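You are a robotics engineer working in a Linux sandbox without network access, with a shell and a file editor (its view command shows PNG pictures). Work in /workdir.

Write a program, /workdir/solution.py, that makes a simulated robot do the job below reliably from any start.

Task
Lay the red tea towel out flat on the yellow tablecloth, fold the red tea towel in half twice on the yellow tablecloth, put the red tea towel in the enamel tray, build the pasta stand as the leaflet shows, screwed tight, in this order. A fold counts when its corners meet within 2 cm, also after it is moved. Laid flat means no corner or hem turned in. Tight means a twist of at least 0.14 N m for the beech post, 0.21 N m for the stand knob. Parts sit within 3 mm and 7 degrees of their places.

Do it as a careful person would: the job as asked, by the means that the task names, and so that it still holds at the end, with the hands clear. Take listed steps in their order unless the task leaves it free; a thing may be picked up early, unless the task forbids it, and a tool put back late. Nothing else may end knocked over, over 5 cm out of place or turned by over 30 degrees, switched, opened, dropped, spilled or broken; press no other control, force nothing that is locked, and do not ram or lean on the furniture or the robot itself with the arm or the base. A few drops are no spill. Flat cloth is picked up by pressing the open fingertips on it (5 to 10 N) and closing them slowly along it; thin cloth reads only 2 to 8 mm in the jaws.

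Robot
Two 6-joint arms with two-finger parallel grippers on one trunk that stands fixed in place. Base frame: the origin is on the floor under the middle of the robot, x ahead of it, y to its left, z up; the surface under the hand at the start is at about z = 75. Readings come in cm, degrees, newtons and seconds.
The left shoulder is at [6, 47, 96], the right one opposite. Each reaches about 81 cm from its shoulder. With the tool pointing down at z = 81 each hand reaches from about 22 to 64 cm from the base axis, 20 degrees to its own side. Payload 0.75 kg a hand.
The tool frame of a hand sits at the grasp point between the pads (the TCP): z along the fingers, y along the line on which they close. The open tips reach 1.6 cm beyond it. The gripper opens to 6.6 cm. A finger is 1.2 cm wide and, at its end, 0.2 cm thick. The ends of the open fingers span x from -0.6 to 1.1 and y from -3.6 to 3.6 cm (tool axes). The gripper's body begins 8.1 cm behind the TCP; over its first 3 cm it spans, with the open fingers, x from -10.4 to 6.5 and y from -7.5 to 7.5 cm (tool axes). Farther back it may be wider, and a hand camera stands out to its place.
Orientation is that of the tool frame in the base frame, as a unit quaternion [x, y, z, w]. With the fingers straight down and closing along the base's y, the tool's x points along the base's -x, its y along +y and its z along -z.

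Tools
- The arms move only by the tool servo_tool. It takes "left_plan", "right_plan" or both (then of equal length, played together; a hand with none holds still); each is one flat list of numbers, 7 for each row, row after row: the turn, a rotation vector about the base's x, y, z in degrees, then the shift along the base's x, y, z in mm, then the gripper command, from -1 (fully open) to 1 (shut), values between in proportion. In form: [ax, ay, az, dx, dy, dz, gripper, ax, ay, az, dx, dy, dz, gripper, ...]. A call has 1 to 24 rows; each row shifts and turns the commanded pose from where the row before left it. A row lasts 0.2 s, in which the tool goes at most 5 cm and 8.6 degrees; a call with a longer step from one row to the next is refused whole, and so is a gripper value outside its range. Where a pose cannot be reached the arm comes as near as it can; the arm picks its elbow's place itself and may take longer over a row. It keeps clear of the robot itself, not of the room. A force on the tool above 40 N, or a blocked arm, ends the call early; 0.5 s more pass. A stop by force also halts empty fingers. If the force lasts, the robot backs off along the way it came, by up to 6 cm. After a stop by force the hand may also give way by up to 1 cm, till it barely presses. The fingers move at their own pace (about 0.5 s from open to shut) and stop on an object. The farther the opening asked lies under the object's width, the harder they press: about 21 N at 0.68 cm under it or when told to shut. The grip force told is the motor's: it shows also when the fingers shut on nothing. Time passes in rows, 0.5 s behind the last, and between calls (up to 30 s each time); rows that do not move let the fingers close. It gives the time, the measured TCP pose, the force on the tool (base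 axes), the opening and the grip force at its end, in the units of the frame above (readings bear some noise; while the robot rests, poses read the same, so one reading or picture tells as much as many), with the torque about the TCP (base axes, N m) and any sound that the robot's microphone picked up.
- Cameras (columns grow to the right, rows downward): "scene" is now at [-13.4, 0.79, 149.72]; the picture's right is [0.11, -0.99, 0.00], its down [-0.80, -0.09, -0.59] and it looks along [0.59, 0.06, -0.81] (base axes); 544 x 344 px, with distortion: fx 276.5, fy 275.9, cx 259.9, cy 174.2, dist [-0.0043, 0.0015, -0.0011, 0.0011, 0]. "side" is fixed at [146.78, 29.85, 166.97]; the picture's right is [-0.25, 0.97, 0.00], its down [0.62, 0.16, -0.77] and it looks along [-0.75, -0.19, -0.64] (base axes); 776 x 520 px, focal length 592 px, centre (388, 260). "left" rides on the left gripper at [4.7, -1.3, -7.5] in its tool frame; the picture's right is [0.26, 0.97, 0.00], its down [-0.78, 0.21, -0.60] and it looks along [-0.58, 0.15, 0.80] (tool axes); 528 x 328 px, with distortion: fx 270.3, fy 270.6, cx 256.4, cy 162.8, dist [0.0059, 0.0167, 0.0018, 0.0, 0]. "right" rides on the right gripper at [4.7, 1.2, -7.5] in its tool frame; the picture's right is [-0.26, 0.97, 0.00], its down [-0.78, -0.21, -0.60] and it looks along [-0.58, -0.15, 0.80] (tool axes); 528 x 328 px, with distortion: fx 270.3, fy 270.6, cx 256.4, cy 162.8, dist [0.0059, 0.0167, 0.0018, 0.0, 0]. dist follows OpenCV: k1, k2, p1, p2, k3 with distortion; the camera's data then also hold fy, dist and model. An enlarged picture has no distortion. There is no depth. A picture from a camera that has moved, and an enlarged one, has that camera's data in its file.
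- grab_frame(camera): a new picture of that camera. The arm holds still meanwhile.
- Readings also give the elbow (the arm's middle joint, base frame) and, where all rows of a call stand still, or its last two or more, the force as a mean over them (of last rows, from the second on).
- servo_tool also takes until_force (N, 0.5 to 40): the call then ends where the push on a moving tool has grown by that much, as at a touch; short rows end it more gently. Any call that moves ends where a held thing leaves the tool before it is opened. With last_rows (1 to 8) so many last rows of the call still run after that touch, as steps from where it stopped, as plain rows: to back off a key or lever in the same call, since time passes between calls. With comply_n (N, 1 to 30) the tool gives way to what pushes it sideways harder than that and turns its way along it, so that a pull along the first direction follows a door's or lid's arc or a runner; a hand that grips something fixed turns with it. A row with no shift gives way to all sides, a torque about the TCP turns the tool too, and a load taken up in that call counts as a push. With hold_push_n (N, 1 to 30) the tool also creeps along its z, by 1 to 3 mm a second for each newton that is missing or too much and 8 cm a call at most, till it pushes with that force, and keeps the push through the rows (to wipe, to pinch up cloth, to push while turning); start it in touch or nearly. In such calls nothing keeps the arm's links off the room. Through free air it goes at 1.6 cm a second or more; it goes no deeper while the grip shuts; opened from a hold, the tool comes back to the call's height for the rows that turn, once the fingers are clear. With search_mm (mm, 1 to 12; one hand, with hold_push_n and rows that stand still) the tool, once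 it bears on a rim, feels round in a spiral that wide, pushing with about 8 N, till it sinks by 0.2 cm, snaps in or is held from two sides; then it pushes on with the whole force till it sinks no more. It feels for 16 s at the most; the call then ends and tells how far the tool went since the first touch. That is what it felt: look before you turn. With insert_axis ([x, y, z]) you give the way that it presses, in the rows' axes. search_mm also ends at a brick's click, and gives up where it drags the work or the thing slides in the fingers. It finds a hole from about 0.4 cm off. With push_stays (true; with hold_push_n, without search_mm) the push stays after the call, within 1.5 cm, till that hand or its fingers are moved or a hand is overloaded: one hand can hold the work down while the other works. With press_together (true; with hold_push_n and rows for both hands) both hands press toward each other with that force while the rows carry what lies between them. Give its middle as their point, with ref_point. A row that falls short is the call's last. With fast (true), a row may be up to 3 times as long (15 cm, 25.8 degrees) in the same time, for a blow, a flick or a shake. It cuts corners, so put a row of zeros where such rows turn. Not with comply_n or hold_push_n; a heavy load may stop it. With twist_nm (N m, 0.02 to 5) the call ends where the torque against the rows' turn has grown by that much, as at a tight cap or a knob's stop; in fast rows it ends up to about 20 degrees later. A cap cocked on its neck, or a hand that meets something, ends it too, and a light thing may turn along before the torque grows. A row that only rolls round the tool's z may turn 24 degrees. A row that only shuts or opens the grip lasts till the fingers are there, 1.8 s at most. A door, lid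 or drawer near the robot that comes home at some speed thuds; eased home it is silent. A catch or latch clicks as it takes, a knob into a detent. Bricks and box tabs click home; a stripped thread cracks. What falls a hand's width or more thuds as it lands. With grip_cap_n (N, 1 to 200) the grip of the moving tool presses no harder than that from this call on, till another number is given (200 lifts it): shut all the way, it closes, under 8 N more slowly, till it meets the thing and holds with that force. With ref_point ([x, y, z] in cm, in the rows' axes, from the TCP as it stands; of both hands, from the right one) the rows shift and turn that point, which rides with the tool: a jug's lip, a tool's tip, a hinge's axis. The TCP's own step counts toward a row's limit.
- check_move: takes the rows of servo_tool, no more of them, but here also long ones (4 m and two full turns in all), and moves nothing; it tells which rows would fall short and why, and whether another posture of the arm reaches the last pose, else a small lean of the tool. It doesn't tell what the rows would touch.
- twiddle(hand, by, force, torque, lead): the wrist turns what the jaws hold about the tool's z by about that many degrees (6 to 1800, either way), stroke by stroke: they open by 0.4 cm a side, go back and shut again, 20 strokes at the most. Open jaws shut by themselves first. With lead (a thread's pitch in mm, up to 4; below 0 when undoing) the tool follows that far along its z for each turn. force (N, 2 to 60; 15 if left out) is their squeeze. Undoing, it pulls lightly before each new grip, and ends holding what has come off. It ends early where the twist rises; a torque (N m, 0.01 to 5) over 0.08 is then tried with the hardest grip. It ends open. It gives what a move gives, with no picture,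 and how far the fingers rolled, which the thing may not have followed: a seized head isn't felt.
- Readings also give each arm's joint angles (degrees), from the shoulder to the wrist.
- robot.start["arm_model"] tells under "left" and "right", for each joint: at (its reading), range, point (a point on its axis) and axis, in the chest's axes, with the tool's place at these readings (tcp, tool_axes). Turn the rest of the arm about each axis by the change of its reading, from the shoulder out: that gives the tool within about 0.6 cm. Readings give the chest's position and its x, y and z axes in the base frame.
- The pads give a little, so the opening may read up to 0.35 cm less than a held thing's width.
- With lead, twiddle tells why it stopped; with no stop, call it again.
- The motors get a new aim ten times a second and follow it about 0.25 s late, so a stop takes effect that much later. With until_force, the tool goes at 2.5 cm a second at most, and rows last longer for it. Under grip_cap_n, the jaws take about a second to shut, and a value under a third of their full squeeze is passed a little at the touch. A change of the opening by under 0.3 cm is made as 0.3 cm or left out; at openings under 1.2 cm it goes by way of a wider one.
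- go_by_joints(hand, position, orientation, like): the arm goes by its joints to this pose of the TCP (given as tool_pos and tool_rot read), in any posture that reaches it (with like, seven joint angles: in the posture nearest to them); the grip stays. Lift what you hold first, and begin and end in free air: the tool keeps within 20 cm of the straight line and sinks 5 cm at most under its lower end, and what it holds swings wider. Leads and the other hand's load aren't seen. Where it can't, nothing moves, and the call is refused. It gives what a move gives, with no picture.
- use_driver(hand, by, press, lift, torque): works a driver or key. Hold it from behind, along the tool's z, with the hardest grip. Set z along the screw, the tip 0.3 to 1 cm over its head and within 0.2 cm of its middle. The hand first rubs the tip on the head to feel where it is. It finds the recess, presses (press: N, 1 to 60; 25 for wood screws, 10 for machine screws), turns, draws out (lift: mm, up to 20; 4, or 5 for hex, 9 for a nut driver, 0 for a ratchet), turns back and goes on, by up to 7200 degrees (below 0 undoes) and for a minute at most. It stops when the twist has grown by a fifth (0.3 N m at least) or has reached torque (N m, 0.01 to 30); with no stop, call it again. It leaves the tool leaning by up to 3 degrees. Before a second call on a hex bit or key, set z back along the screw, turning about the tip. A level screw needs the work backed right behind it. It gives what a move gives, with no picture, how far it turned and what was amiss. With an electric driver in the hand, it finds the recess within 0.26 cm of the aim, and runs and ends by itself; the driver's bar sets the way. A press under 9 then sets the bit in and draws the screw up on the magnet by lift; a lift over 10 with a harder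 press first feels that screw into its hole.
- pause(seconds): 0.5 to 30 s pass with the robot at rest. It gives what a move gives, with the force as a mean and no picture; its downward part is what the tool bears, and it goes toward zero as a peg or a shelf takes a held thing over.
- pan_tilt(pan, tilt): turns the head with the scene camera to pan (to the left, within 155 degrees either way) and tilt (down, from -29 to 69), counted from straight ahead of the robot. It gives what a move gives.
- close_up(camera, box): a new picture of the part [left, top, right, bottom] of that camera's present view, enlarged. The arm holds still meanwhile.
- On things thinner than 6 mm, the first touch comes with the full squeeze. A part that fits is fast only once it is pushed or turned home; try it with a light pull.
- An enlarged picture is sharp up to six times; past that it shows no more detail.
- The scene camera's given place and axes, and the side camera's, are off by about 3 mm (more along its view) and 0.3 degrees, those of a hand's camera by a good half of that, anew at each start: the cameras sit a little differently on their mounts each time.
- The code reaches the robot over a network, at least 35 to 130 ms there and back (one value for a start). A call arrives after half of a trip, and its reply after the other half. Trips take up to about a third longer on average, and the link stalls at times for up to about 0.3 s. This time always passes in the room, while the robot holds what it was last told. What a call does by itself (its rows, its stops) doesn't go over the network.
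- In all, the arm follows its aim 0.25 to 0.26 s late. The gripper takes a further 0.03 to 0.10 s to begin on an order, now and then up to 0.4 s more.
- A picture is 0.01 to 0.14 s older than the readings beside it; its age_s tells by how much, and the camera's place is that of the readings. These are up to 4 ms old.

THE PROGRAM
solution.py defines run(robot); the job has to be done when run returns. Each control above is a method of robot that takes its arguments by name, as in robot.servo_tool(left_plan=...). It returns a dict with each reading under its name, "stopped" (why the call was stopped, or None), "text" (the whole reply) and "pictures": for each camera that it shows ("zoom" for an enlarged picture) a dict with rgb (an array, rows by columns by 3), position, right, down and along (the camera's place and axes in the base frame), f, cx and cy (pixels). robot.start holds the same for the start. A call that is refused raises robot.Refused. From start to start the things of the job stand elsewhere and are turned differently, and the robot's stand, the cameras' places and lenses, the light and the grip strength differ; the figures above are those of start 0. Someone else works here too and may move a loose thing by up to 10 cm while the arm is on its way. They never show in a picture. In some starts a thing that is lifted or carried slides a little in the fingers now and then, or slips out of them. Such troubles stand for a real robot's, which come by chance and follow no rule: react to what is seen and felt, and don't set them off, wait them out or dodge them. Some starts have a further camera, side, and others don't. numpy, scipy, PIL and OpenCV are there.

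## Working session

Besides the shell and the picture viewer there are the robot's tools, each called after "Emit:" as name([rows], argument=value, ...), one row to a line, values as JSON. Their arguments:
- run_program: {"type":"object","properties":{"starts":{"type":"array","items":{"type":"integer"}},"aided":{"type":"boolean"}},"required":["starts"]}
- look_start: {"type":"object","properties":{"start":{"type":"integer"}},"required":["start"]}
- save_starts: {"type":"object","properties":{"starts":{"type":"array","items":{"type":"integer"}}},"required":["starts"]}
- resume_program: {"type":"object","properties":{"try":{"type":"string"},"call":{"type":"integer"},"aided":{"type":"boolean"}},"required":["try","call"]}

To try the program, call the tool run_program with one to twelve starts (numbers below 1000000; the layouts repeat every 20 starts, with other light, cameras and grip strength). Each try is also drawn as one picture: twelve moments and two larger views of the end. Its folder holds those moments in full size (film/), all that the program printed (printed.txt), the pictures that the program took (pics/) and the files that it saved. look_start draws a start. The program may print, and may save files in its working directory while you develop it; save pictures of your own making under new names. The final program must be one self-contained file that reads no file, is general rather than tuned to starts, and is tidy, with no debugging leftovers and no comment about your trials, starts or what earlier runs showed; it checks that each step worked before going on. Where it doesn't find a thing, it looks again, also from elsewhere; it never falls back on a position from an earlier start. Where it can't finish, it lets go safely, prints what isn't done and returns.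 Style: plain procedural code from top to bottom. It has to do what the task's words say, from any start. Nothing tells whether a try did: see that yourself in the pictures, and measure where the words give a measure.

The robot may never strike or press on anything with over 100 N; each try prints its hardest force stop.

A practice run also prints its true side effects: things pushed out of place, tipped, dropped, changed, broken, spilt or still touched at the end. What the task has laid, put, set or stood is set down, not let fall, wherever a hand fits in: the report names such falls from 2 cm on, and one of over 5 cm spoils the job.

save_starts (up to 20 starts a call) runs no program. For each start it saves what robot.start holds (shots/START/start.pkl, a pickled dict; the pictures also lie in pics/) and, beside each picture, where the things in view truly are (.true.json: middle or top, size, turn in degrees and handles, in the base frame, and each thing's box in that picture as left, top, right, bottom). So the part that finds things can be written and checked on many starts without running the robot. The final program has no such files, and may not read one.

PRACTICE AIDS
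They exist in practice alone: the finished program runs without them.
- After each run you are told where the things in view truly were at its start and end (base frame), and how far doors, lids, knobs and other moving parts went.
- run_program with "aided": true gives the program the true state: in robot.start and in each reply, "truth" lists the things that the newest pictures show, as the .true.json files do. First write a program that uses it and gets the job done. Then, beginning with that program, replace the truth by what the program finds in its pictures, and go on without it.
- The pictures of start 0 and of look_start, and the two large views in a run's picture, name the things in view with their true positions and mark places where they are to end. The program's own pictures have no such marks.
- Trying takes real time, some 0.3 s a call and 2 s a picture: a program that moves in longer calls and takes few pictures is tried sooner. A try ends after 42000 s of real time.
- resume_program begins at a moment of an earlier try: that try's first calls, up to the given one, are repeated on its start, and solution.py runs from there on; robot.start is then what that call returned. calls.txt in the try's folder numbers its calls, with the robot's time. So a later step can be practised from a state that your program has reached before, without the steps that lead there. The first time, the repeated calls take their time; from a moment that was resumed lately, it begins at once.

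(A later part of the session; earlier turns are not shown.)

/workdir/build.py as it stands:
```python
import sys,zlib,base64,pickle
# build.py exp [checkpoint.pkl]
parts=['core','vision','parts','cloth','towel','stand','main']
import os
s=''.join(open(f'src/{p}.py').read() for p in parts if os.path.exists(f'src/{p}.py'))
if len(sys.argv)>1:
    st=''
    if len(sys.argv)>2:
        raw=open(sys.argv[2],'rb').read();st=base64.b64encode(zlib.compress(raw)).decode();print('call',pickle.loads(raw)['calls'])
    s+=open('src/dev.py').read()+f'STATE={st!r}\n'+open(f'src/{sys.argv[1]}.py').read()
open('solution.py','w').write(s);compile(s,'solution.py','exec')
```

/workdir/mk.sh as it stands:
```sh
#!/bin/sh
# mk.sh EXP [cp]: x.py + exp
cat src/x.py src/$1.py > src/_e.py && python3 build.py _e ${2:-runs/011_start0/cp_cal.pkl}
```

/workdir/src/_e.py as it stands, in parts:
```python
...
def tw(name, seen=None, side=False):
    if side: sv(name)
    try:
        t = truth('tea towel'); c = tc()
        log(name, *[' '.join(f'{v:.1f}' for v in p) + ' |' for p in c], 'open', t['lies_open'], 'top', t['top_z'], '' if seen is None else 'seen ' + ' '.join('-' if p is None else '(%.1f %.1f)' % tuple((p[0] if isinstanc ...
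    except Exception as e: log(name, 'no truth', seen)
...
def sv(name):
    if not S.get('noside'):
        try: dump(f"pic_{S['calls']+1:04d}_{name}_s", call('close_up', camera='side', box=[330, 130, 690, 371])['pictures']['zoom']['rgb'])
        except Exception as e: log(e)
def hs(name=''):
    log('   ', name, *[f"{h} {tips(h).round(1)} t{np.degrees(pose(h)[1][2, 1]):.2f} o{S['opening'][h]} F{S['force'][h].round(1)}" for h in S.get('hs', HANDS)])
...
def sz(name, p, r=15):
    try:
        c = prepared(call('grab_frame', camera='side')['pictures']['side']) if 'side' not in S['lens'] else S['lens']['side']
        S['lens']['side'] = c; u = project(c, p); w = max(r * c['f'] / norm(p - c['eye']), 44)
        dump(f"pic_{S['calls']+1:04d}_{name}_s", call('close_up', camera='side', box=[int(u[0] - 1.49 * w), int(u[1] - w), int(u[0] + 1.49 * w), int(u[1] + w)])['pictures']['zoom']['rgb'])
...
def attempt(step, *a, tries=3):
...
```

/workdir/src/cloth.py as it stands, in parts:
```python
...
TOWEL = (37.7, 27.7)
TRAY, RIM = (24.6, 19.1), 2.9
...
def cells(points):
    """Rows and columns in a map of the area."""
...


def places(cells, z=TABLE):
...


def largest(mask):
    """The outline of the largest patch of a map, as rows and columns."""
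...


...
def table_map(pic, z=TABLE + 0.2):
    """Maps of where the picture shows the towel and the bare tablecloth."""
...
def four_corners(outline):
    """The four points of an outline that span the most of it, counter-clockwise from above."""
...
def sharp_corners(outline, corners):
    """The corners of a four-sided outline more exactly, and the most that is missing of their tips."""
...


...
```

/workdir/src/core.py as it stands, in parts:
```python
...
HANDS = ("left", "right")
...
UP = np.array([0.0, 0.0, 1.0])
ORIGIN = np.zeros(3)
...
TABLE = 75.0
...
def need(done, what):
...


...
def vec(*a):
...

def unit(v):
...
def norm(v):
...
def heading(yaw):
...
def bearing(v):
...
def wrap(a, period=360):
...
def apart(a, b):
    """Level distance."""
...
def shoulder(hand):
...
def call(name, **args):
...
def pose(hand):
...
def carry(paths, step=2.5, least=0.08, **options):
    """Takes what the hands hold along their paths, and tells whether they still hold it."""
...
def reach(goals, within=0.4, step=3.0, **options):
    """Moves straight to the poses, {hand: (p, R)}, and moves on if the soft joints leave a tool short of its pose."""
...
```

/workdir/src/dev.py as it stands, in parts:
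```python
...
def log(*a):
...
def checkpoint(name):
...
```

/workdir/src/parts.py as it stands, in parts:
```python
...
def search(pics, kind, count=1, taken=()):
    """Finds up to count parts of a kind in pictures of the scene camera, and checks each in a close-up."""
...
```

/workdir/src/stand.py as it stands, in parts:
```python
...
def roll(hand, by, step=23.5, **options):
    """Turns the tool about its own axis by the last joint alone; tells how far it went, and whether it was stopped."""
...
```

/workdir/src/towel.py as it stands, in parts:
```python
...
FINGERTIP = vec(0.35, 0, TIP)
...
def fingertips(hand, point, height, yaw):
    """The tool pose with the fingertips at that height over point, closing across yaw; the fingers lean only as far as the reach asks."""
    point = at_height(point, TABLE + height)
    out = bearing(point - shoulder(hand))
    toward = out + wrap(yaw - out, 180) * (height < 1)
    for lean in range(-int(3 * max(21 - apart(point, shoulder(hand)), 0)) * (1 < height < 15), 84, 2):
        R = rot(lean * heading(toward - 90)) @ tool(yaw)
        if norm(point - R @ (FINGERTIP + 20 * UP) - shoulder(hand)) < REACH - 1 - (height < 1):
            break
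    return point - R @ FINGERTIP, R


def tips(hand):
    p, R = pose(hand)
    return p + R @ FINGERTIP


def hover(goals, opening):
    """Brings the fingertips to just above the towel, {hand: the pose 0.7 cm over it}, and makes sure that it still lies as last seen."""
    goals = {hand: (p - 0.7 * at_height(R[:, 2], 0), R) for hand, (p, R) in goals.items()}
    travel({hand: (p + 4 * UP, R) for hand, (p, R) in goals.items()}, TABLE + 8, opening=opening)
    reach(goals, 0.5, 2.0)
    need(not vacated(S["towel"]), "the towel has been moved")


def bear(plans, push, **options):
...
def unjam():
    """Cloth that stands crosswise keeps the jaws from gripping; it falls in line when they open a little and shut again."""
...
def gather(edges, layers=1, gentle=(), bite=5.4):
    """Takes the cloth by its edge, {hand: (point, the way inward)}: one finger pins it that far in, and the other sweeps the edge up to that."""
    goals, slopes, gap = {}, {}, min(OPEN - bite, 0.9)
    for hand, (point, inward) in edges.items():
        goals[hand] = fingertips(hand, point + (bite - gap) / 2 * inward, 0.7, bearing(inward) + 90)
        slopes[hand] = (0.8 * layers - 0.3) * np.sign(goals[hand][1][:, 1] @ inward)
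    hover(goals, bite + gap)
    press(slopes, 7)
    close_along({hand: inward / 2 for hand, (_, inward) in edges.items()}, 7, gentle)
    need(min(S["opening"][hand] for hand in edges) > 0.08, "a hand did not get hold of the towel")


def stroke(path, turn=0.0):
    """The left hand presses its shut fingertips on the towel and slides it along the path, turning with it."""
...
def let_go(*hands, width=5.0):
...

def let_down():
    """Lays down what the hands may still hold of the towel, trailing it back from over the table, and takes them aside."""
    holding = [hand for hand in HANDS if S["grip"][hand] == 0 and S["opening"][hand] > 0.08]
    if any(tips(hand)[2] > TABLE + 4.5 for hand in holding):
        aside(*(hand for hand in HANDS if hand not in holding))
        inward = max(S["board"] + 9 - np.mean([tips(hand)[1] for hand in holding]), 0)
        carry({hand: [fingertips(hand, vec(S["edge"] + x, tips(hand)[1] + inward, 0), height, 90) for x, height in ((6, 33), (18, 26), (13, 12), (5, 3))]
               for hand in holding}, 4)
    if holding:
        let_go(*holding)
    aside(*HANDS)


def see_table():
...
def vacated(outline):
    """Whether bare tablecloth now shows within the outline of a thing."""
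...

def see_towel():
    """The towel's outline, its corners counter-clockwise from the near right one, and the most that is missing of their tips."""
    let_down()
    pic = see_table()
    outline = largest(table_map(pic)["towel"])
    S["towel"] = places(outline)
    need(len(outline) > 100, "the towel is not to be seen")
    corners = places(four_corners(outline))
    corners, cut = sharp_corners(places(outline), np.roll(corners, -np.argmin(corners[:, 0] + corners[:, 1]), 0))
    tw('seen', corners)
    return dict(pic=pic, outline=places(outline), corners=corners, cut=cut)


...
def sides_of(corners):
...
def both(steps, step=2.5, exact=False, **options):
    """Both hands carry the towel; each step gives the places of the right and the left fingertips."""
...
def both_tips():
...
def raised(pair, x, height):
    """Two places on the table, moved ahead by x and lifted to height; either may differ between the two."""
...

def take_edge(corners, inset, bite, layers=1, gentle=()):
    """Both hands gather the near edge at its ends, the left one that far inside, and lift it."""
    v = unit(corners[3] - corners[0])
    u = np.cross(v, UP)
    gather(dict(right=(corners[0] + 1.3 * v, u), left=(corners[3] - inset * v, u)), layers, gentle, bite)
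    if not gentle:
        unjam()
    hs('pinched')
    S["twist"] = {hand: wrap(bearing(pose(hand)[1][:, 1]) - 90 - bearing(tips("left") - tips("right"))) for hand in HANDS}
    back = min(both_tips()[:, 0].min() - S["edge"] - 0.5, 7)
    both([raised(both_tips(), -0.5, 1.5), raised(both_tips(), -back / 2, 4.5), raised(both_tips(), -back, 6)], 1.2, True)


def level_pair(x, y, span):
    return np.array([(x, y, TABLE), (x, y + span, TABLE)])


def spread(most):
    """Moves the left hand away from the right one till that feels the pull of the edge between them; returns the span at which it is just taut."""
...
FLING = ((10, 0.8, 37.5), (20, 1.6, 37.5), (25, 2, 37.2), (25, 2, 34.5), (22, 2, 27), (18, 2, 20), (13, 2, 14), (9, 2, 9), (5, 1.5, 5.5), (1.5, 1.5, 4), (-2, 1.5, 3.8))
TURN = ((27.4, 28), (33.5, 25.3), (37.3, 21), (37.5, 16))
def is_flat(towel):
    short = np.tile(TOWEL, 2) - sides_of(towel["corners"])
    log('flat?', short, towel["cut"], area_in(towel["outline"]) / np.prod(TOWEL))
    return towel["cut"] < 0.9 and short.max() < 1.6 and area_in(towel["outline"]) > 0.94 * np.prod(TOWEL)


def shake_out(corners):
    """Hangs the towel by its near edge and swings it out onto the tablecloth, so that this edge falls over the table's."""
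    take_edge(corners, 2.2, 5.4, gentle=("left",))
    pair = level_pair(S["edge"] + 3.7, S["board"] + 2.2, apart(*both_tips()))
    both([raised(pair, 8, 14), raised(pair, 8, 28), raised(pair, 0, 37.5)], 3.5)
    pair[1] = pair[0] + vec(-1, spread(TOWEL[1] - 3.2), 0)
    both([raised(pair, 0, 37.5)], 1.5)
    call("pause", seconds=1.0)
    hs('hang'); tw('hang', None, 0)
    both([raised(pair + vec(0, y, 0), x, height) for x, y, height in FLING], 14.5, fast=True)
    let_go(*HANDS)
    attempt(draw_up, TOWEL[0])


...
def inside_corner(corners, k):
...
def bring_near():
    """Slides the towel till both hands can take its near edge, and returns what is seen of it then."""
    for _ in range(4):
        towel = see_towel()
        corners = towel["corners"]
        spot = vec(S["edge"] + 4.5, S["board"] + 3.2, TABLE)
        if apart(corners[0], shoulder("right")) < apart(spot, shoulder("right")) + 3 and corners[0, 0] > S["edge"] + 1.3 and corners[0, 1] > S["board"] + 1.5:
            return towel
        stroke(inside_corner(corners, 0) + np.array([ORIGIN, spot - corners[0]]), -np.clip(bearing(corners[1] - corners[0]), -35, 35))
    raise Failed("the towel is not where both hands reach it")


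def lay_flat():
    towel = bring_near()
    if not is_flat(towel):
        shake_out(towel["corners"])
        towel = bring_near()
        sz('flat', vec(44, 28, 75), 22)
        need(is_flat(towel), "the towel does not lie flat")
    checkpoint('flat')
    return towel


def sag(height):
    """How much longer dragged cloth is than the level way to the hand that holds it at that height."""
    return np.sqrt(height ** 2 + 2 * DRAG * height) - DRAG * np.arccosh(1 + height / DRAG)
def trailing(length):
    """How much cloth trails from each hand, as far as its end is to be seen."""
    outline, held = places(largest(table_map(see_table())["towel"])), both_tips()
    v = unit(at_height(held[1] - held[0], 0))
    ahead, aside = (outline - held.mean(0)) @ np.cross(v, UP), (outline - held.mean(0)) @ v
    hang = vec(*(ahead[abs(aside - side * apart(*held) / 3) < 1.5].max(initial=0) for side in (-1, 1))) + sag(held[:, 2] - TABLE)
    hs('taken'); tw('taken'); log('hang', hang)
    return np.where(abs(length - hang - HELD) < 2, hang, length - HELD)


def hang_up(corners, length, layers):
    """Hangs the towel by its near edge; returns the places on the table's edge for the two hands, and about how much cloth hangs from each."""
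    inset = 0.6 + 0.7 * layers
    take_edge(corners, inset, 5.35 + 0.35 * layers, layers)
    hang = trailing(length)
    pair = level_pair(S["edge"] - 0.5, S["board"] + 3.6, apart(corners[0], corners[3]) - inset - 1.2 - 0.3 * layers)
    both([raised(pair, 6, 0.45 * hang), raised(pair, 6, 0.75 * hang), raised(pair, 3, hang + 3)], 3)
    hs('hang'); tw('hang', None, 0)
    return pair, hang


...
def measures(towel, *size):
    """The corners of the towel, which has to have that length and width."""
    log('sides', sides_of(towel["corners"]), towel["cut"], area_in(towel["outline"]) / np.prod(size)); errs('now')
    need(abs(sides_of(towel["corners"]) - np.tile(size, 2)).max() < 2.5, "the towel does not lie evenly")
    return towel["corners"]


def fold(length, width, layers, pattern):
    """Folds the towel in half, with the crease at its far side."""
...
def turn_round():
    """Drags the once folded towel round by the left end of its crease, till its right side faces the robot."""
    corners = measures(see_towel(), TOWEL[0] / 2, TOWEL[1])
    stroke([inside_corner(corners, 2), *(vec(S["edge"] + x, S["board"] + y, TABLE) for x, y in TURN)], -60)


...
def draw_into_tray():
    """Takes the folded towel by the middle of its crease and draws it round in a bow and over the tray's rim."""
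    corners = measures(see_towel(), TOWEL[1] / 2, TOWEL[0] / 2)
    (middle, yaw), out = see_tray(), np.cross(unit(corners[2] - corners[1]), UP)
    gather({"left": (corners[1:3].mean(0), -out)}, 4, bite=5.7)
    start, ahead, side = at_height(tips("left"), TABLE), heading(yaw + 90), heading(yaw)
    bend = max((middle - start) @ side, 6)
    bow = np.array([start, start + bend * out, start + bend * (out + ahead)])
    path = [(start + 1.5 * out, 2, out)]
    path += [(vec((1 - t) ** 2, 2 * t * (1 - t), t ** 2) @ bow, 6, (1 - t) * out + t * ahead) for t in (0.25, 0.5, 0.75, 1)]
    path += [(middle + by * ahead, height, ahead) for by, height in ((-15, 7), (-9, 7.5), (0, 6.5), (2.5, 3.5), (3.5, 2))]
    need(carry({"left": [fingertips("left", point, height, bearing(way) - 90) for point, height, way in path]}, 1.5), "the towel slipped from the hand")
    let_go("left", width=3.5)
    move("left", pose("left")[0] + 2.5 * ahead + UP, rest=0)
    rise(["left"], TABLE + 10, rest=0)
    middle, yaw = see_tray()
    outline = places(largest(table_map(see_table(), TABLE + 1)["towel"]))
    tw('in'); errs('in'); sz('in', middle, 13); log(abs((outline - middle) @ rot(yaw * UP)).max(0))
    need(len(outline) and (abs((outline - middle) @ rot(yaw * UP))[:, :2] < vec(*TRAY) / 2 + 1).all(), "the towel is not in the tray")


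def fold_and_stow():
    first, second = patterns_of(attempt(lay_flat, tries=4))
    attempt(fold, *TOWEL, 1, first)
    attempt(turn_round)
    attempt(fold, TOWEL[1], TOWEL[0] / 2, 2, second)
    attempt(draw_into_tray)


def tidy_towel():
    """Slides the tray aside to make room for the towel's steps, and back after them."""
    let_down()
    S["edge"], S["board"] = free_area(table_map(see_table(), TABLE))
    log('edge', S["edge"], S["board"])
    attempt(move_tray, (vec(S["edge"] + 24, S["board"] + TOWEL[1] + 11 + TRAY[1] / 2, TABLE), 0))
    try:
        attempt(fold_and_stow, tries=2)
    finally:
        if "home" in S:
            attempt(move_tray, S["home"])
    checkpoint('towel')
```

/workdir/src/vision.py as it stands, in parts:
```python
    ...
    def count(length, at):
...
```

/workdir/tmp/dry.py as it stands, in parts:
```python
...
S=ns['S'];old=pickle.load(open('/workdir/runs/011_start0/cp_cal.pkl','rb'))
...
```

View /workdir/tmp/m.png

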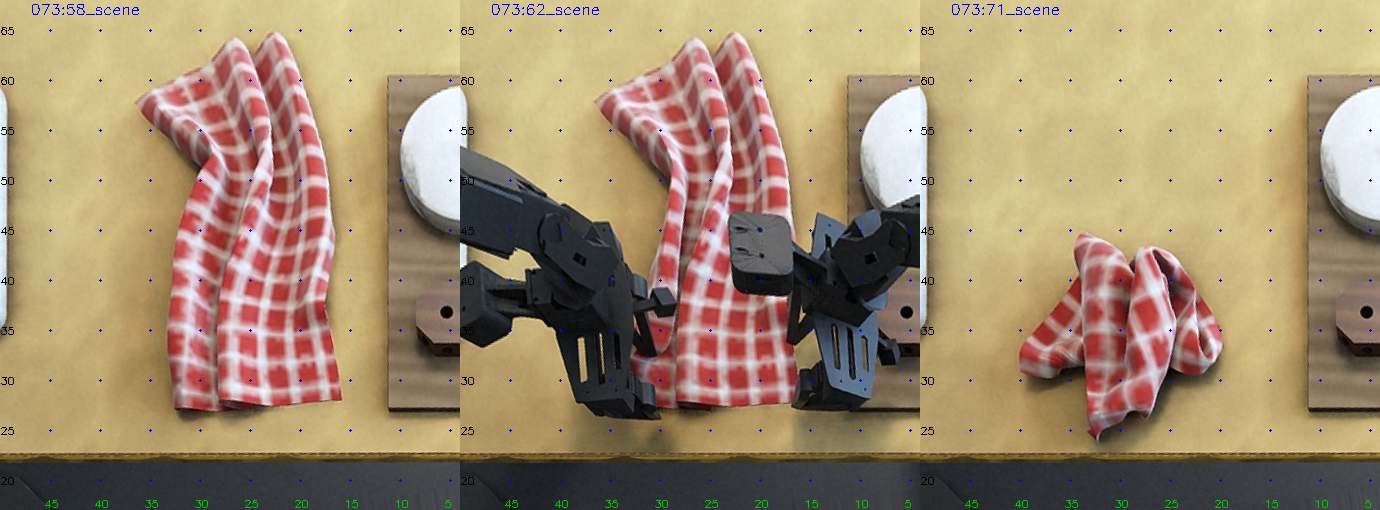

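```bash
cd /workdir && grep -h pinched runs/0[5-7]*/log.txt | sed -e 's/F\[[^]]*\]//g' -e 's/  */ /g' | awk '{printf "%s | ", $0; if (NR%1==0) print ""}' | sed -e 's/\[[^]]*\]//g' -e 's/ t[-0-9.]*//g' -e 's/pinched//' | tr -d '\n' | sed -e 's/  */ /g'; echo; cat src/vision.py | sed -n 1,140p
```

```text
 left o1.22 right o0.22 | (array(), 0.94, 77.1) seen 784.8 | left o1.33 right o1.84 | left o0.4 right o0.25 | left o0.83 right o0.29 | left o0.22 right o0.32 | left o1.26 right o1.58 | left o0.83 right o0.22 | left o0.29 right o0.25 | left o1.12 right o0.22 | left o0.76 right o0.43 | left o0.79 right o1.15 | left o0.76 right o0.25 | left o0.29 right o0.54 | left o0.97 right o0.36 | left o1.22 right o0.43 | left o1.22 right o0.58 | left o1.22 right o0.68 | left o0.36 right o0.47 | left o0.29 right o0.58 | left o1.22 right o0.1 | left o0.22 right o1.74 | 


# ---------------------------------------------------------------- pictures

def prepared(picture):
    pic = dict(picture)
    pic["eye"] = np.array(pic["position"], float)
    pic["axes"] = Rotation.from_matrix(np.array([pic["right"], pic["down"], pic["along"]], float).T).as_matrix()
    pic["size"] = vec(*pic["rgb"].shape[1::-1])
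    return pic


def project(pic, points):
    """Pixel places (whole numbers are pixel middles) of points in the base frame."""
    c = (np.asarray(points, float) - pic["eye"]) @ pic["axes"]
    depth = np.maximum(c[..., 2], 0.5)
    x, y = c[..., 0] / depth, c[..., 1] / depth
    if pic.get("dist") is not None:
        k1, k2, p1, p2, k3 = pic["dist"]
        r2 = np.minimum(x * x + y * y, 4)
        s = 1 + r2 * (k1 + r2 * (k2 + r2 * k3))
        x, y = x * s + 2 * p1 * x * y + p2 * (r2 + 2 * x * x), y * s + p1 * (r2 + 2 * y * y) + 2 * p2 * x * y
    return np.stack([pic["cx"] - 0.5 + pic["f"] * x, pic["cy"] - 0.5 + pic.get("fy", pic["f"]) * y], -1)


def rays(pic, pixels):
    pixels = np.asarray(pixels, float)
    K = np.array([[pic["f"], 0, pic["cx"] - 0.5], [0, pic.get("fy", pic["f"]), pic["cy"] - 0.5], [0, 0, 1]])
    dist = np.array(pic["dist"], float) if pic.get("dist") is not None else None
    xy = cv2.undistortPoints(pixels.reshape(-1, 1, 2), K, dist).reshape(pixels.shape)
    return unit(np.concatenate([xy, np.ones_like(xy[..., :1])], -1) @ pic["axes"].T)


def on_level(pic, pixels, z):
    """Where the lines of sight through pixels meet the height z."""
    d = rays(pic, pixels)
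    return pic["eye"] + d * ((z - pic["eye"][2]) / d[..., 2:])


def sample(image, pixels):
    shape = pixels.shape[:-1]
    flat = pixels.reshape(shape[0], -1, 2).astype(np.float32)
    out = cv2.remap(image, flat[..., 0], flat[..., 1], cv2.INTER_LINEAR, borderMode=cv2.BORDER_REPLICATE)
    return out.reshape(shape + image.shape[2:])


def inside(pic, pixels, margin=0):
    return ((pixels >= margin) & (pixels <= pic["size"] - 1 - margin)).all(-1)


# ---------------------------------------------------------------- shapes and their edges

def across(axis):
    """Two unit vectors at right angles to axis and to each other."""
    u = unit(np.cross(axis, np.eye(3)[np.argmin(abs(axis))]))
    return u, np.cross(axis, u)


def drum(a, b, radius, rims=(1, 1), sides=True):
    """A cylinder from a to b; rims tells which of its ends show as edges."""
    a, b = np.array(a, float), np.array(b, float)
    axis = unit(b - a)
    u, v = across(axis)
    angles = np.arange(16) * np.pi / 8
    normals = np.vstack([np.outer(np.cos(angles), u) + np.outer(np.sin(angles), v), axis, -axis])
    offsets = normals @ a + np.r_[np.full(16, radius * 0.97), norm(b - a), 0]
    return dict(circles=[(c, axis, radius) for c, shown in zip((a, b), rims) if shown],
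                tubes=[(a, b, radius)] if sides else [], hull=(normals, offsets))


def ring(centre, axis, radius):
    return dict(circles=[(np.array(centre, float), np.array(axis, float), radius)])


def octagon(radius, low, high):
    """An upright eight-sided block; radius goes to the middle of its faces."""
    corners = np.array([heading(22.5 + 45 * k) for k in range(8)]) * radius / np.cos(np.pi / 8)
    lines = [(corners[k] + z * UP, corners[k - 1] + z * UP) for k in range(8) for z in (low, high)]
    lines += [(c + low * UP, c + high * UP) for c in corners]
    normals = np.array([heading(45 * k) for k in range(8)] + [UP, -UP])
    return dict(lines=lines, hull=(normals, np.r_[np.full(8, radius), high, -low]))


def block(corners):
    """The convex body round the corners; it only hides things."""
    faces = np.unique(ConvexHull(corners).equations.round(6), axis=0)
    return dict(hull=(faces[:, :3], -faces[:, 3]))


def placed(shapes, p, R):
    """The shapes turned by R and shifted by p."""
    out = []
    for s in shapes:
        t = dict(circles=[(R @ c + p, R @ n, r) for c, n, r in s.get("circles", ())],
                 tubes=[(R @ a + p, R @ b + p, r) for a, b, r in s.get("tubes", ())],
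                 lines=[(R @ a + p, R @ b + p) for a, b in s.get("lines", ())])
        if "hull" in s:
            normals = s["hull"][0] @ R.T
            t["hull"] = normals, s["hull"][1] + normals @ p
        out.append(t)
    return out


def hidden(points, eye, shapes):
    """Which points have one of the shapes between them and the eye."""
    out = np.zeros(len(points), bool)
    for s in shapes:
        if "hull" in s:
            normals, offsets = s["hull"]
            room = offsets - 0.015 - points @ normals.T
            speed = (eye - points) @ normals.T
            t = room / np.where(abs(speed) < 1e-9, 1e-9, speed)
            enter = np.where(speed < 0, t, 0).max(1).clip(0)
            leave = np.where(speed >= 0, t, 1).min(1).clip(None, 1)
            out |= enter < leave
    return out


def edges(pic, shapes, covers=(), spacing=5):
    """Points on the visible edges of shapes, their pixels, and the edges' normals in the picture."""
    eye, points, ways = pic["eye"], [np.zeros((0, 3))], [np.zeros((0, 3))]

    def count(length, at):
        return int(np.clip(length * pic["f"] / max(norm(at - eye), 3) / spacing, 4, 120))

    for s in shapes:
        lines = list(s.get("lines", ()))
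        for a, b, r in s.get("tubes", ()):
            axis = unit(b - a)
            toward = eye - a - axis * ((eye - a) @ axis)
            c = min(r / (norm(toward) + 1e-9), 1)
            for side in (-1, 1):
                offset = r * (c * unit(toward) + side * np.sqrt(1 - c * c) * np.cross(axis, unit(toward)))
                lines.append((a + offset, b + offset))
        for a, b in lines:
            n = count(norm(b - a), (a + b) / 2)
            points.append(a + np.outer((np.arange(n) + 0.5) / n, b - a))
            ways.append(np.tile(unit(b - a), (n, 1)))
        for c, axis, r in s.get("circles", ()):
            u, v = across(axis)
```

```bash
cd /workdir && python3 - <<'E'
import re
s=open('src/towel.py').read()
def rep(a,b):
    global s
    assert s.count(a)==1,(a,s.count(a)); s=s.replace(a,b)
def repf(name,new):
    global s
    m=re.search(r'^def '+name+r'\(.*?(?=\n\n\n|\Z)',s,re.S|re.M); s=s[:m.start()]+new.strip('\n')+s[m.end():]
rep('''    for lean in range(-int(3 * max(21 - apart(point, shoulder(hand)), 0)) * (1 < height < 15), 84, 2):''',
'''    least = 3 * max(height - 38, 0) - 3 * max(21 - apart(point, shoulder(hand)), 0) * (1 < height < 15)
    for lean in range(int(least), 84, 2):''')
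rep('''    reach(goals, 0.5, 2.0)
    need(not vacated(S["towel"]), "the towel has been moved")
''','''    need(not vacated(S["towel"]), "the towel has been moved")
    reach(goals, 0.5, 2.0)
''')
rep('''slopes[hand] = (0.8 * layers - 0.3) *''','''slopes[hand] = max(0.8 * layers - 0.3, 0) *''')
rep('''for hand in edges) > 0.08, "a hand did not''','''for hand in edges) > 0.15, "a hand did not''')
rep('''def tips(hand):
    p, R = pose(hand)
    return p + R @ FINGERTIP
''','''def tips(hand):
    p, R = pose(hand)
    return p + R @ FINGERTIP


def yaw_of(hand):
    return bearing(pose(hand)[1][:, 1]) - 90


def spot(x, y):
    """A place on the tablecloth, counted from the table's edge and from the board with the stand's parts."""
    return vec(S["edge"] + x, S["board"] + y, TABLE)
''')
repf('let_down','''
def let_down():
    """Sets down on the table what the hands may still hold of the towel, and takes them aside."""
    heights = {hand: tips(hand)[2] - TABLE for hand in HANDS if S["grip"][hand] == 0 and S["opening"][hand] > 0.08}
    if max(heights.values(), default=0) > 4.5:
        aside(*(hand for hand in HANDS if hand not in heights))
        by = (spot(8, 11) - tips(max(heights))) * (max(heights.values()) > 12)
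        carry({hand: [fingertips(hand, tips(hand) + by, h, yaw_of(hand)) for h in (height, 3)] for hand, height in heights.items()}, 3)
    if heights:
        let_go(*heights)
    aside(*HANDS)
''')
repf('see_towel','''
def towel_in(pic):
    """The towel's outline and middle, its corners counter-clockwise from the near right one, and the most that is missing of their tips."""
    shown = table_map(pic)["towel"].astype(np.uint8)
    outline = S["towel"] = places(largest(shown))
    need(len(outline) > 100, "the towel is not to be seen")
    corners = places(four_corners(cells(outline)))
    corners, cut = sharp_corners(outline, np.roll(corners, -np.argmin(corners[:, 0] + corners[:, 1]), 0))
    middle = places(cv2.minMaxLoc(cv2.distanceTransform(shown, cv2.DIST_L2, 3))[3][::-1])
    tw('seen', corners)
    return dict(pic=pic, outline=outline, middle=middle, corners=corners, cut=cut)


def see_towel():
    let_down()
    return towel_in(see_table())
''')
repf('take_edge','''
def take_edge(towel, inset, bite, layers=1, gentle=()):
    """Both hands gather the near edge at its ends, the left one that far inside, and lift it; returns how much of it lies between them."""
    corners = towel["corners"]
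    v = unit(corners[3] - corners[0])
    u = np.cross(v, UP)
    ahead, aside = (towel["outline"] - corners[0]) @ u, (towel["outline"] - corners[0]) @ v
    right, left = corners[0] + (1.5 + aside[(abs(ahead - bite) < 1) & (aside < 4)].max(initial=0)) * v, corners[3] - inset * v
    gather(dict(right=(right, u), left=(left, u)), layers, gentle, bite)
    if not gentle:
        unjam()
    hs('pinched')
    S["twist"] = {hand: wrap(yaw_of(hand) - bearing(tips("left") - tips("right"))) for hand in HANDS}
    held, back = both_tips(), min(both_tips()[:, 0].min() - S["edge"] - 0.5, 7)
    both([raised(held, -0.5, 1.5)], 1.2, rest=0)
    both([raised(held, -back / 2, 4.5), raised(held, -back, 6)], 1.2, True)
    return apart(right, left)
''')
rep('''def level_pair(x, y, span):
    return np.array([(x, y, TABLE), (x, y + span, TABLE)])''','''def level_pair(x, y, span):
    return np.array([spot(x, y), spot(x, y + span)])''')
repf('shake_out','''
def lies_along(towel):
    """Whether the towel lies at about its full length, with a short edge toward the robot."""
    corners = towel["corners"]
    return (sides_of(corners) > (29, 0, 29, 11)).all() and abs(bearing(corners[1] - corners[0])) < 45


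def tip_of(towel, way):
    """The point of the towel that lies farthest that way, and the way inward from it."""
    outline = towel["outline"]
    tip = outline[np.argmax(outline @ way)]
    return tip, unit(outline[abs(np.linalg.norm(outline - tip, axis=1) - 5) < 1].mean(0) - tip)


def draw_out(point, inward, layers):
    """The left hand lifts the towel by that point and lays it down trailing; returns the corner that hung lowest."""
    gather(dict(left=(point, inward)), layers, HANDS, 5.7)
    held, yaw = tips("left"), yaw_of("left")
    hs('pinched')
    for way in ([(held, 3, yaw), (held, 25, yaw), (spot(8, 10), 46, 90), (spot(-1.5, 5), 46, 90)], [(spot(22, 9.5), 25, 100), (spot(45.5, 14), 4, 100)]):
        need(carry({"left": [fingertips("left", *at) for at in way]}, rest=4), "the towel slipped from the hand")
        sv('rope')
    return tip_of(towel_in(see_table()), heading(190))


def take_corners(towel):
    """Gets both ends of a short edge out of a heap: what hangs lowest is a corner, and what hangs lowest from a corner is the opposite one."""
    way = heading(np.random.uniform(-60, 20))
    tip, inward = draw_out(towel["middle"] - 2.4 * way, way, 0)
    for _ in range(2):
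        if apart(tip, tips("left")) < 40:
            tip, inward = draw_out(*tip_of(see_towel(), heading(190)), 1)
    log('rope', apart(tip, tips("left")))
    need(apart(tip, tips("left")) >= 40, "no corner of the towel came free")
    gather(dict(right=(tip, heading(np.clip(bearing(inward), -5, 15)))), 1, HANDS)
    hs('pinched')
    S["twist"] = dict.fromkeys(HANDS, 0)
    ways = dict(right=((tips("right"), 4), (spot(8, 5), 28), (spot(8, 2.5), 30)), left=((spot(43, 14), 8), (spot(40, 20), 28), (spot(28, 34), 30)))
    need(carry({hand: [fingertips(hand, *at, 95) for at in way] for hand, way in ways.items()}), "the towel slipped from a hand")
    pair = level_pair(3.5, 2.2, 36)
    both([raised(pair, 19, 30)])
    pair = level_pair(3.5, 2.2, spread(43) - 1)
    sv('diag')
    both([raised(pair, 20, 23), raised(pair, 0, 3)])
    let_go("left")
    aside("left")
    gather(dict(left=tip_of(towel_in(see_table()), heading(-30))), 1, HANDS)
    hs('pinched')
    S["twist"]["left"] = 180
    need(carry({"left": [fingertips("left", tips("left"), 6, yaw_of("left"))]}), "the towel slipped from the hand")
    return 18


def fling_out(span):
    """Hangs the towel by the edge that the hands hold and swings it out onto the tablecloth, so that this edge falls over the table's."""
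    pair = level_pair(3.7, 2.2, span)
    both([raised(pair, 8, 14), raised(pair, 8, 28), raised(pair, 0, 37.5)], 3.5)
    pair[1] = pair[0] + vec(-1, spread(TOWEL[1] - 3.2), 0)
    both([raised(pair, 0, 37.5)], 1.5)
    call("pause", seconds=1.0)
    hs('hang'); sv('hang'); tw('hang', None, 0)
    both([raised(pair + vec(0, y, 0), x, height) for x, y, height in FLING], 14.5, fast=True)
    let_go(*HANDS)
    attempt(draw_up, TOWEL[0])
''')
rep('''        spot = vec(S["edge"] + 4.5, S["board"] + 3.2, TABLE)
        if apart(corners[0], shoulder("right")) < apart(spot, shoulder("right")) + 3 and corners[0, 0] > S["edge"] + 1.3 and corners[0, 1] > S["board"] + 1.5:
            return towel
        stroke(inside_corner(corners, 0) + np.array([ORIGIN, spot - corners[0]])''','''        goal = spot(4.5, 3.2)
        if apart(corners[0], shoulder("right")) < apart(goal, shoulder("right")) + 3 and (corners[0] >= spot(1.3, 1.5))[:2].all():
            return towel
        stroke(inside_corner(corners, 0) + np.array([ORIGIN, goal - corners[0]])''')
repf('lay_flat','''
def lay_flat():
    """Shakes the towel out by its near edge; if that is not free, or three such shakes have not helped, by two corners."""
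    towel = see_towel()
    if not (lies_along(towel) and is_flat(towel)):
        S["shakes"] = (S.get("shakes", 0) + 1) % 4 * lies_along(towel)
        fling_out(take_edge(bring_near(), 2.2, 5.4, gentle=("left",)) - 0.5 if S["shakes"] else take_corners(towel))
        towel = see_towel()
        sz('flat', vec(44, 28, 75), 22)
        need(lies_along(towel) and is_flat(towel), "the towel does not lie flat")
    checkpoint('flat')
    return towel
''')
rep('''def hang_up(corners, length, layers):''','''def hang_up(towel, length, layers):''')
rep('''    inset = 0.6 + 0.7 * layers
    take_edge(corners, inset, 5.35 + 0.35 * layers, layers)
''','''    span = take_edge(towel, 1.2 + 0.4 * layers, 5.35 + 0.35 * layers, layers)
''')
rep('''level_pair(S["edge"] - 0.5, S["board"] + 3.6, apart(corners[0], corners[3]) - inset - 1.2 - 0.3 * layers)''','''level_pair(-0.5, 3.8, span + 0.1 - 0.3 * layers)''')
rep('''    """The corners of the towel, which has to have that length and width."""''','''    """The towel, which has to have that length and width."""''')
rep('''    return towel["corners"]


def fold(''','''    return towel


def fold(''')
rep('''measures(see_towel(), TOWEL[0] / 2, TOWEL[1])''','''measures(see_towel(), TOWEL[0] / 2, TOWEL[1])["corners"]''')
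rep('''measures(see_towel(), TOWEL[1] / 2, TOWEL[0] / 2)''','''measures(see_towel(), TOWEL[1] / 2, TOWEL[0] / 2)["corners"]''')
rep('''*(vec(S["edge"] + x, S["board"] + y, TABLE) for x, y in TURN)]''','''*(spot(*at) for at in TURN)]''')
rep('''(vec(S["edge"] + 24, S["board"] + TOWEL[1] + 11 + TRAY[1] / 2, TABLE), 0)''','''(spot(24, TOWEL[1] + 11 + TRAY[1] / 2), 0)''')
rep('attempt(lay_flat, tries=4)','attempt(lay_flat, tries=8)')
open('src/towel.py','w').write(s)
E
grep -n "spot\b" src/stand.py src/vision.py src/parts.py src/cloth.py | head; grep -n "yaw_of\|tip_of\|towel_in" src/stand.py src/vision.py src/parts.py; cat tmp/dry.py
```

```text
src/stand.py:28:def spot(hand, name):
src/stand.py:42:    log('spot', name, seen, seen - p, rotvec(axes @ R.T), share)
src/stand.py:54:    there = spot(hand, name)
# dry run of solution.py against a kinematic stand-in (reach check only)
import sys,pickle,numpy as np,os
os.chdir('/tmp');ns={};exec(compile(open('/workdir/solution.py').read(),'s','exec'),ns)
st=pickle.load(open('/workdir/shots/0/start.pkl','rb'))
class R: start=st
ns['setup'](R);ns['mount_cameras'](st)
S=ns['S'];old=pickle.load(open('/workdir/runs/011_start0/cp_cal.pkl','rb'))
for k in ('errors','mount','parts'): S[k]=old[k]
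VERB=1
def follow_(ways,openings=None,rest=1,free=True,**o):
    S['grip'].update(openings or {})
    for h,w in ways.items():
        w=np.array([S['q'][h],*w]);S['q'][h]=w[-1];S['aim'][h]=ns['forward'](h,w[-1])[1]
        if len(w)>4 and VERB:print(sys._getframe(2).f_code.co_name,h,len(w),'maxstep',abs(np.diff(w,axis=0)).max().round(0),'lo',w.min(0).round(0),'hi',w.max(0).round(0),ns['tips'](h).round(1))
    return dict(stopped=None)
ns['follow']=follow_
for k in ('log','hs','sz','sv','tp','checkpoint','text','text2','bias'): ns[k]=lambda *a,**k:None
ns['look']=lambda *a,**k:dict(S['lens']['scene'])
for k in ('spot','see_held','gauge','spot_stand','seated'): ns[k]=lambda *a,**k:True
ns['fit_stand']=lambda *a,**k:(ns['foot'](),ns['stand_yaw'](),1)
def see_rods_():
    c=-np.ones(8);c[S['filled']]=1
    if 'right' not in S['held']: c[:]=np.where(c>0,1,0.01)
    return c,np.zeros(8)
ns['see_rods']=see_rods_
ns['building_site']=lambda:np.array([43,20.5,75.])
ns['call']=lambda *a,**k:dict(stopped=None)
def roll_(hand,by,*a,**k):
    S['q'][hand]=S['q'][hand]-np.r_[np.zeros(5),by];assert abs(S['q'][hand][5])<175,S['q'];print('roll',round(by),S['q'][hand][5].round());return by,'twist_nm' in k
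ns['roll']=roll_
def wind_(hand,j): S['q'][hand]=np.r_[S['q'][hand][:5],j]
ns['wind_to']=wind_
def grip_(hand,o,**k):
    who=sys._getframe(1)
    if who.f_code.co_name=='regrip' and o==0: S['opening'][hand]=ns['WIDTH'][who.f_locals['name']]-.15
    else: S['opening'][hand]=ns['WIDTH'][ns['kind_of'](S['held'][hand][0])]-.15 if hand in S['held'] and o==0 else max(o,3)
    return S['opening'][hand]
ns['grip']=grip_
globals().update(ns)
```

```bash
cd /workdir && sed -i -e 's/\bspot(/on_table(/g' -e 's/ahead, aside = /ahead, beside = /' -e 's/aside\[(abs(ahead - bite) < 1) & (aside < 4)\]/beside[(abs(ahead - bite) < 1) \& (beside < 4)]/' -e 's/abs(aside - side/abs(beside - side/' src/towel.py && grep -n "aside" src/towel.py && cat > tmp/d3.py <<'E'
exec(open('/workdir/tmp/dry.py').read())
VERB=int(sys.argv[1]) if len(sys.argv)>1 else 0
H=(34,20,42,32,31,40,25,30); ROPE=(42,19,55,15,68,26,55,28); ROPE2=(25,16.5,45,14,68,26,45,28); TRI=(25,14,47,28,47,42,25,54); CR=(27,15,62,16,60,37,27,34); OV=(22,14,54,14,54,42,22,42); FL=(25.5,14.5,63,14.5,63,42.2,25.5,42.2)
seq=[H,ROPE,ROPE,ROPE2,TRI,OV,CR,CR,CR,OV,FL,FL,(22,14,35,14,35,42,22,42),(25,14,44,14,44,42,25,42),(25,14,44,14,44,42,25,42),
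     (25.5,15,53,15,53,34,25.5,34),(22,13,31,13,31,32,22,32),(24.5,13,38.5,13,38.5,32,24.5,32)]; n=[0]
def pts(a): return np.c_[np.reshape(a,(-1,2)),np.full(len(a)//2,75.)]
def see_(pic):
    c=pts(seq[min(n[0],len(seq)-1)]); n[0]+=1; print('see',sys._getframe(2).f_code.co_name,c[:,:2].ravel()); return dict(pic=None,outline=np.vstack([np.linspace(a,b,80) for a,b in zip(c,np.roll(c,-1,0))]),corners=c,cut=0.2,middle=c.mean(0))
def close_(d,p,*a):
    for h in d:
        pp,RR=ns['pose'](h); ns['move'](h,pp+5.7*d[h]-0.6*ns['UP'],RR); S['opening'][h]=.3; S['grip'][h]=0
no=lambda *a,**k:0
Z=np.zeros((320,390),bool); S['towel']=pts((1,2,3,4,5,9)); tray=[(np.array([40,48.,75]),10)]
_mt=ns['move_tray']; _lg=ns['let_go']
def lg(*h,**k):
    f=sys._getframe(1)
    if f.f_code.co_name=='move_tray': tray[0]=f.f_locals['goal']
    _lg(*h,**k)
T=Z.copy(); T[140:160,290:320]=1
ns.update(tw=no,towel_in=see_,errs=no,press=no,bear=no,close_along=close_,see_table=no,free_area=lambda m:(22.3,11.6),table_map=lambda p,z=0:dict(towel=T if z else Z,bare=Z),tray_in=lambda p:tray[0],let_go=lg,
  spread=lambda m:m-2.6,stripes=no,place_in=lambda p,q,g:np.array([g,g]),trailing=lambda l:np.array([l-3.2]*2),get_ready=lambda:ns['park'](),build_stand=no)
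ns['setup']=no
ns['run'](R)
for hs_ in (['left'],['right'],['left','right']):
  for hh in (35,8):
    ns['travel']({h:ns['fingertips'](h,np.array([25,14+25*(h=='left'),75.]),hh,90) for h in hs_})
    for h in hs_: S['grip'][h]=0; S['opening'][h]=.3
    ns['let_down'](); print('let down',hs_)
E
cat > src/t1.py <<'E'

def build_stand(): pass
_attempt = attempt
def attempt(step, *a, tries=3):
    return _attempt(step, *a, tries=1 if step is fold_and_stow else 4 if step is lay_flat else tries)
E
./mk.sh t1 && python3 tmp/d3.py 1 | sed -e 's/  */ /g' -e 's/\. / /g' | head -70
```

```text
120:def aside(*hands):
129:    """Sets down on the table what the hands may still hold of the towel, and takes them aside."""
132:        aside(*(hand for hand in HANDS if hand not in heights))
137:    aside(*HANDS)
315:    aside("left")
493:    """Slides the tray aside to make room for the towel's steps, and back after them."""
call 52
travel left 15 maxstep 7.0 lo [-19 -19 89 0 87 -6.] hi [ 29 1 112 2 91 29.] [ 30.7 54.9 103.4]
travel right 15 maxstep 5.0 lo [-19 -18 55 0 88 -5.] hi [ 54 29 111 1 96 54.] [ 30.7 -54.9 103.4]
travel left 13 maxstep 6.0 lo [-28 -19 112 2 62 -6.] hi [-19 -9 126 2 87 -6.] [30.7 59.9 91.4]
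travel right 13 maxstep 7.0 lo [-19 -18 99 1 69 -11.] hi [ 60 13 111 1 88 -5.] [ 25.9 -12.3 91.4]
travel left 5 maxstep 6.0 lo [-28 -9 122 2 43 -11.] hi [-19 14 126 2 62 -6.] [38 57.3 80.5]
move_tray left 13 maxstep 3.0 lo [-30 20 94 2 35 -32.] hi [-18 36 124 2 50 -11.] [46 69.4 76.7]
travel left 9 maxstep 6.0 lo [-30 -9 92 2 50 -32.] hi [-28 36 126 2 62 -6.] [30.7 59.9 91.4]
see lay_flat [34 20 42 32 31 40 25 30.]
travel left 11 maxstep 8.0 lo [-28 -9 126 2 39 -6.] hi [ 31 11 128 3 62 70.] [33 30.5 79.7]
draw_out left 26 maxstep 8.0 lo [ 32 -15 74 3 34 72.] hi [ 63 22 123 7 93 152.] [ 20.8 16.6 121 ]
draw_out left 27 maxstep 5.0 lo [ 19 -15 49 1 53 116.] hi [ 63 57 83 6 93 152.] [67.8 25.6 79 ]
see take_corners [42 19 55 15 68 26 55 28.]
travel left 15 maxstep 9.0 lo [-28 -9 47 2 53 -6.] hi [ 19 57 126 3 62 116.] [30.7 59.9 91.4]
see take_corners [42 19 55 15 68 26 55 28.]
travel left 18 maxstep 8.0 lo [-28 -9 89 2 56 -6.] hi [ 36 33 126 3 62 130.] [44.4 19.3 79.7]
draw_out left 28 maxstep 5.0 lo [ 33 -15 60 3 53 128.] hi [ 63 42 84 4 93 152.] [ 20.8 16.6 121 ]
draw_out left 27 maxstep 5.0 lo [ 19 -15 49 1 53 116.] hi [ 63 57 83 6 93 152.] [67.8 25.6 79 ]
see take_corners [25 16.5 45 14 68 26 45 28 ]
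travel right 10 maxstep 6.0 lo [ 60 13 52 1 46 -50.] hi [ 65 57 99 27 69 -11.] [27.3 16.5 79.7]
take_corners right 22 maxstep 10.0 lo [ 63 36 42 1 44 -53.] hi [ 69 67 53 28 60 -27.] [ 30.3 14.1 105 ]
take_corners left 22 maxstep 4.0 lo [ 1 16 45 2 53 94.] hi [ 19 57 68 4 96 116.] [ 50.3 45.6 105 ]
both right 7 maxstep 4.0 lo [ 57 36 44 0 40 -34.] hi [ 68 41 47 1 60 -28.] [ 44.8 13.8 105 ]
both left 7 maxstep 3.0 lo [-5 5 68 2 91 83.] hi [ 1 16 83 2 96 94.] [ 44.8 49.8 105 ]
both right 17 maxstep 3.0 lo [ 57 41 44 -2 37 -34.] hi [ 72 60 53 1 61 -19.] [25.8 13.8 78 ]
both left 17 maxstep 6.0 lo [-19 -3 83 2 28 68.] hi [ -5 9 151 3 91 83.] [25.8 53.2 78 ]
travel left 10 maxstep 13.0 lo [-28 -10 126 2 28 -6.] hi [-19 0 151 3 62 68.] [30.7 59.9 91.4]
see lay_flat [25 14 47 28 47 42 25 54.]
travel left 16 maxstep 9.0 lo [ -28 -9 100 2 51 -125.] hi [ 24 27 126 3 62 -6.] [45.7 29.9 79.7]
both right 18 maxstep 3.0 lo [ 65 29 44 1 57 -26.] hi [ 72 60 47 1 61 -19.] [ 26 13.8 112.5]
both left 18 maxstep 8.0 lo [ 21 -19 94 3 50 -127.] hi [ 37 22 121 3 104 -54.] [ 26 31.8 112.5]
both right 12 maxstep 26.0 lo [ 54 29 38 -0 9 -39.] hi [ 74 59 47 1 61 -20.] [24 15.3 78.8]
both left 12 maxstep 28.0 lo [ 12 -25 46 2 32 -77.] hi [ 31 21 150 3 110 -58.] [23 37.2 78.8]
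travel left 10 maxstep 10.0 lo [-28 -10 126 2 34 -59.] hi [ 31 -1 150 3 62 -6.] [30.7 59.9 91.4]
travel right 10 maxstep 7.0 lo [ 60 13 45 1 56 -20.] hi [ 74 58 99 1 69 -11.] [ 25.9 -12.3 91.4]
see draw_up [22 14 54 14 54 42 22 42.]
travel left 13 maxstep 5.0 lo [-28 -9 78 2 61 -6.] hi [ 22 39 126 3 63 -2.] [52.5 28 79.7]
stroke left 11 maxstep 3.0 lo [19 43 54 3 56 -6.] hi [22 57 80 3 65 -3.] [61 28 75.7]
travel left 14 maxstep 6.0 lo [-28 -9 51 2 62 -6.] hi [ 19 54 126 3 73 -6.] [30.7 59.9 91.4]
see lay_flat [27 15 62 16 60 37 27 34.]
Trying again: the towel does not lie flat.
see lay_flat [27 15 62 16 60 37 27 34.]
see bring_near [27 15 62 16 60 37 27 34.]
travel right 16 maxstep 6.0 lo [ 60 13 51 1 45 -35.] hi [ 66 57 99 19 69 -11.] [29.2 16.3 79.7]
travel left 16 maxstep 9.0 lo [-28 -9 126 2 36 -6.] hi [ 33 6 137 3 62 120.] [29.2 31.8 79.7]
both right 9 maxstep 1.0 lo [ 68 56 43 1 46 -23.] hi [ 73 63 47 1 54 -18.] [25.1 16.3 81 ]
both left 9 maxstep 2.0 lo [ 30 -2 134 3 31 117.] hi [ 38 14 143 3 37 125.] [25.1 31.8 81 ]
both right 14 maxstep 3.0 lo [ 65 29 44 1 54 -26.] hi [ 73 56 48 1 61 -18.] [ 26 13.8 112.5]
both left 14 maxstep 7.0 lo [ 33 -16 91 3 37 121.] hi [ 42 2 143 3 104 130.] [ 26 28.4 112.5]
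both right 6 maxstep 1.0 lo [ 72 29 46 1 61 -22.] hi [ 72 29 46 1 61 -19.] [ 26 13.8 112.5]
both left 6 maxstep 3.0 lo [ 29 -25 91 3 104 120.] hi [ 42 -16 99 3 105 130.] [ 25 35.7 112.5]
both right 12 maxstep 26.0 lo [ 54 29 38 -0 9 -39.] hi [ 74 59 47 1 61 -20.] [24 15.3 78.8]
both left 12 maxstep 28.0 lo [ 11 -25 47 3 31 102.] hi [ 30 20 151 3 110 120.] [23 37.2 78.8]
travel left 16 maxstep 10.0 lo [-28 -10 126 2 34 -6.] hi [ 30 -2 151 3 62 119.] [30.7 59.9 91.4]
travel right 16 maxstep 7.0 lo [ 60 13 45 1 56 -20.] hi [ 74 58 99 1 69 -11.] [ 25.9 -12.3 91.4]
see draw_up [22 14 54 14 54 42 22 42.]
travel left 13 maxstep 5.0 lo [-28 -9 78 2 61 -6.] hi [ 22 39 126 3 63 -2.] [52.5 28 79.7]
stroke left 11 maxstep 3.0 lo [19 43 54 3 56 -6.] hi [22 57 80 3 65 -3.] [61 28 75.7]
travel left 14 maxstep 6.0 lo [-28 -9 51 2 62 -6.] hi [ 19 54 126 3 73 -6.] [30.7 59.9 91.4]
see lay_flat [25.5 14.5 63 14.5 63 42.2 25.5 42.2]
see bring_near [25.5 14.5 63 14.5 63 42.2 25.5 42.2]
travel right 15 maxstep 6.0 lo [ 60 13 54 1 45 -33.] hi [ 67 55 99 17 69 -11.] [27.9 15.6 79.7]
travel left 15 maxstep 8.0 lo [-28 -9 126 2 33 -6.] hi [ 15 -1 147 3 62 103.] [27.9 40.6 79.7]
both right 9 maxstep 2.0 lo [ 69 57 43 1 47 -22.] hi [ 74 62 46 1 59 -17.] [23.7 15.6 81 ]
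both left 9 maxstep 3.0 lo [ 14 -7 143 3 27 101.] hi [ 19 9 150 3 42 106.] [23.7 40.6 81 ]
both right 14 maxstep 3.0 lo [ 70 30 44 1 58 -20.] hi [ 74 57 47 1 61 -17.] [ 24.8 15.4 112.5]
both left 14 maxstep 6.0 lo [ 17 -29 101 3 42 105.] hi [ 19 -7 150 3 106 107.] [ 24.8 39.8 112.5]
both right 13 maxstep 1.0 lo [ 73 30 43 1 59 -18.] hi [ 77 39 45 1 68 -14.] [ 19.7 15.4 100.5]
both left 13 maxstep 3.0 lo [ 19 -41 101 3 88 107.] hi [ 26 -29 132 3 109 114.] [ 19.7 39.8 100.5]
both right 25 maxstep 3.0 lo [ 57 39 44 1 29 -33.] hi [ 77 58 47 1 68 -14.] [45.4 15.4 85.2]
both left 25 maxstep 3.0 lo [ 10 -41 106 3 55 97.] hi [ 26 17 132 3 88 114.] [45.4 39.8 85.2]
```

```bash
cd /workdir && python3 tmp/d3.py 0 | tail -12
```

```text
see turn_round [25. 14. 44. 14. 44. 42. 25. 42.]
see bring_near [25.5 15.  53.  15.  53.  34.  25.5 34. ]
see draw_up [22. 13. 31. 13. 31. 32. 22. 32.]
see fold [24.5 13.  38.5 13.  38.5 32.  24.5 32. ]
see draw_into_tray [24.5 13.  38.5 13.  38.5 32.  24.5 32. ]
The folded towel is in the tray and the pasta stand is built.
let down ['left']
let down ['left']
let down ['right']
let down ['right']
let down ['left', 'right']
let down ['left', 'right']
```

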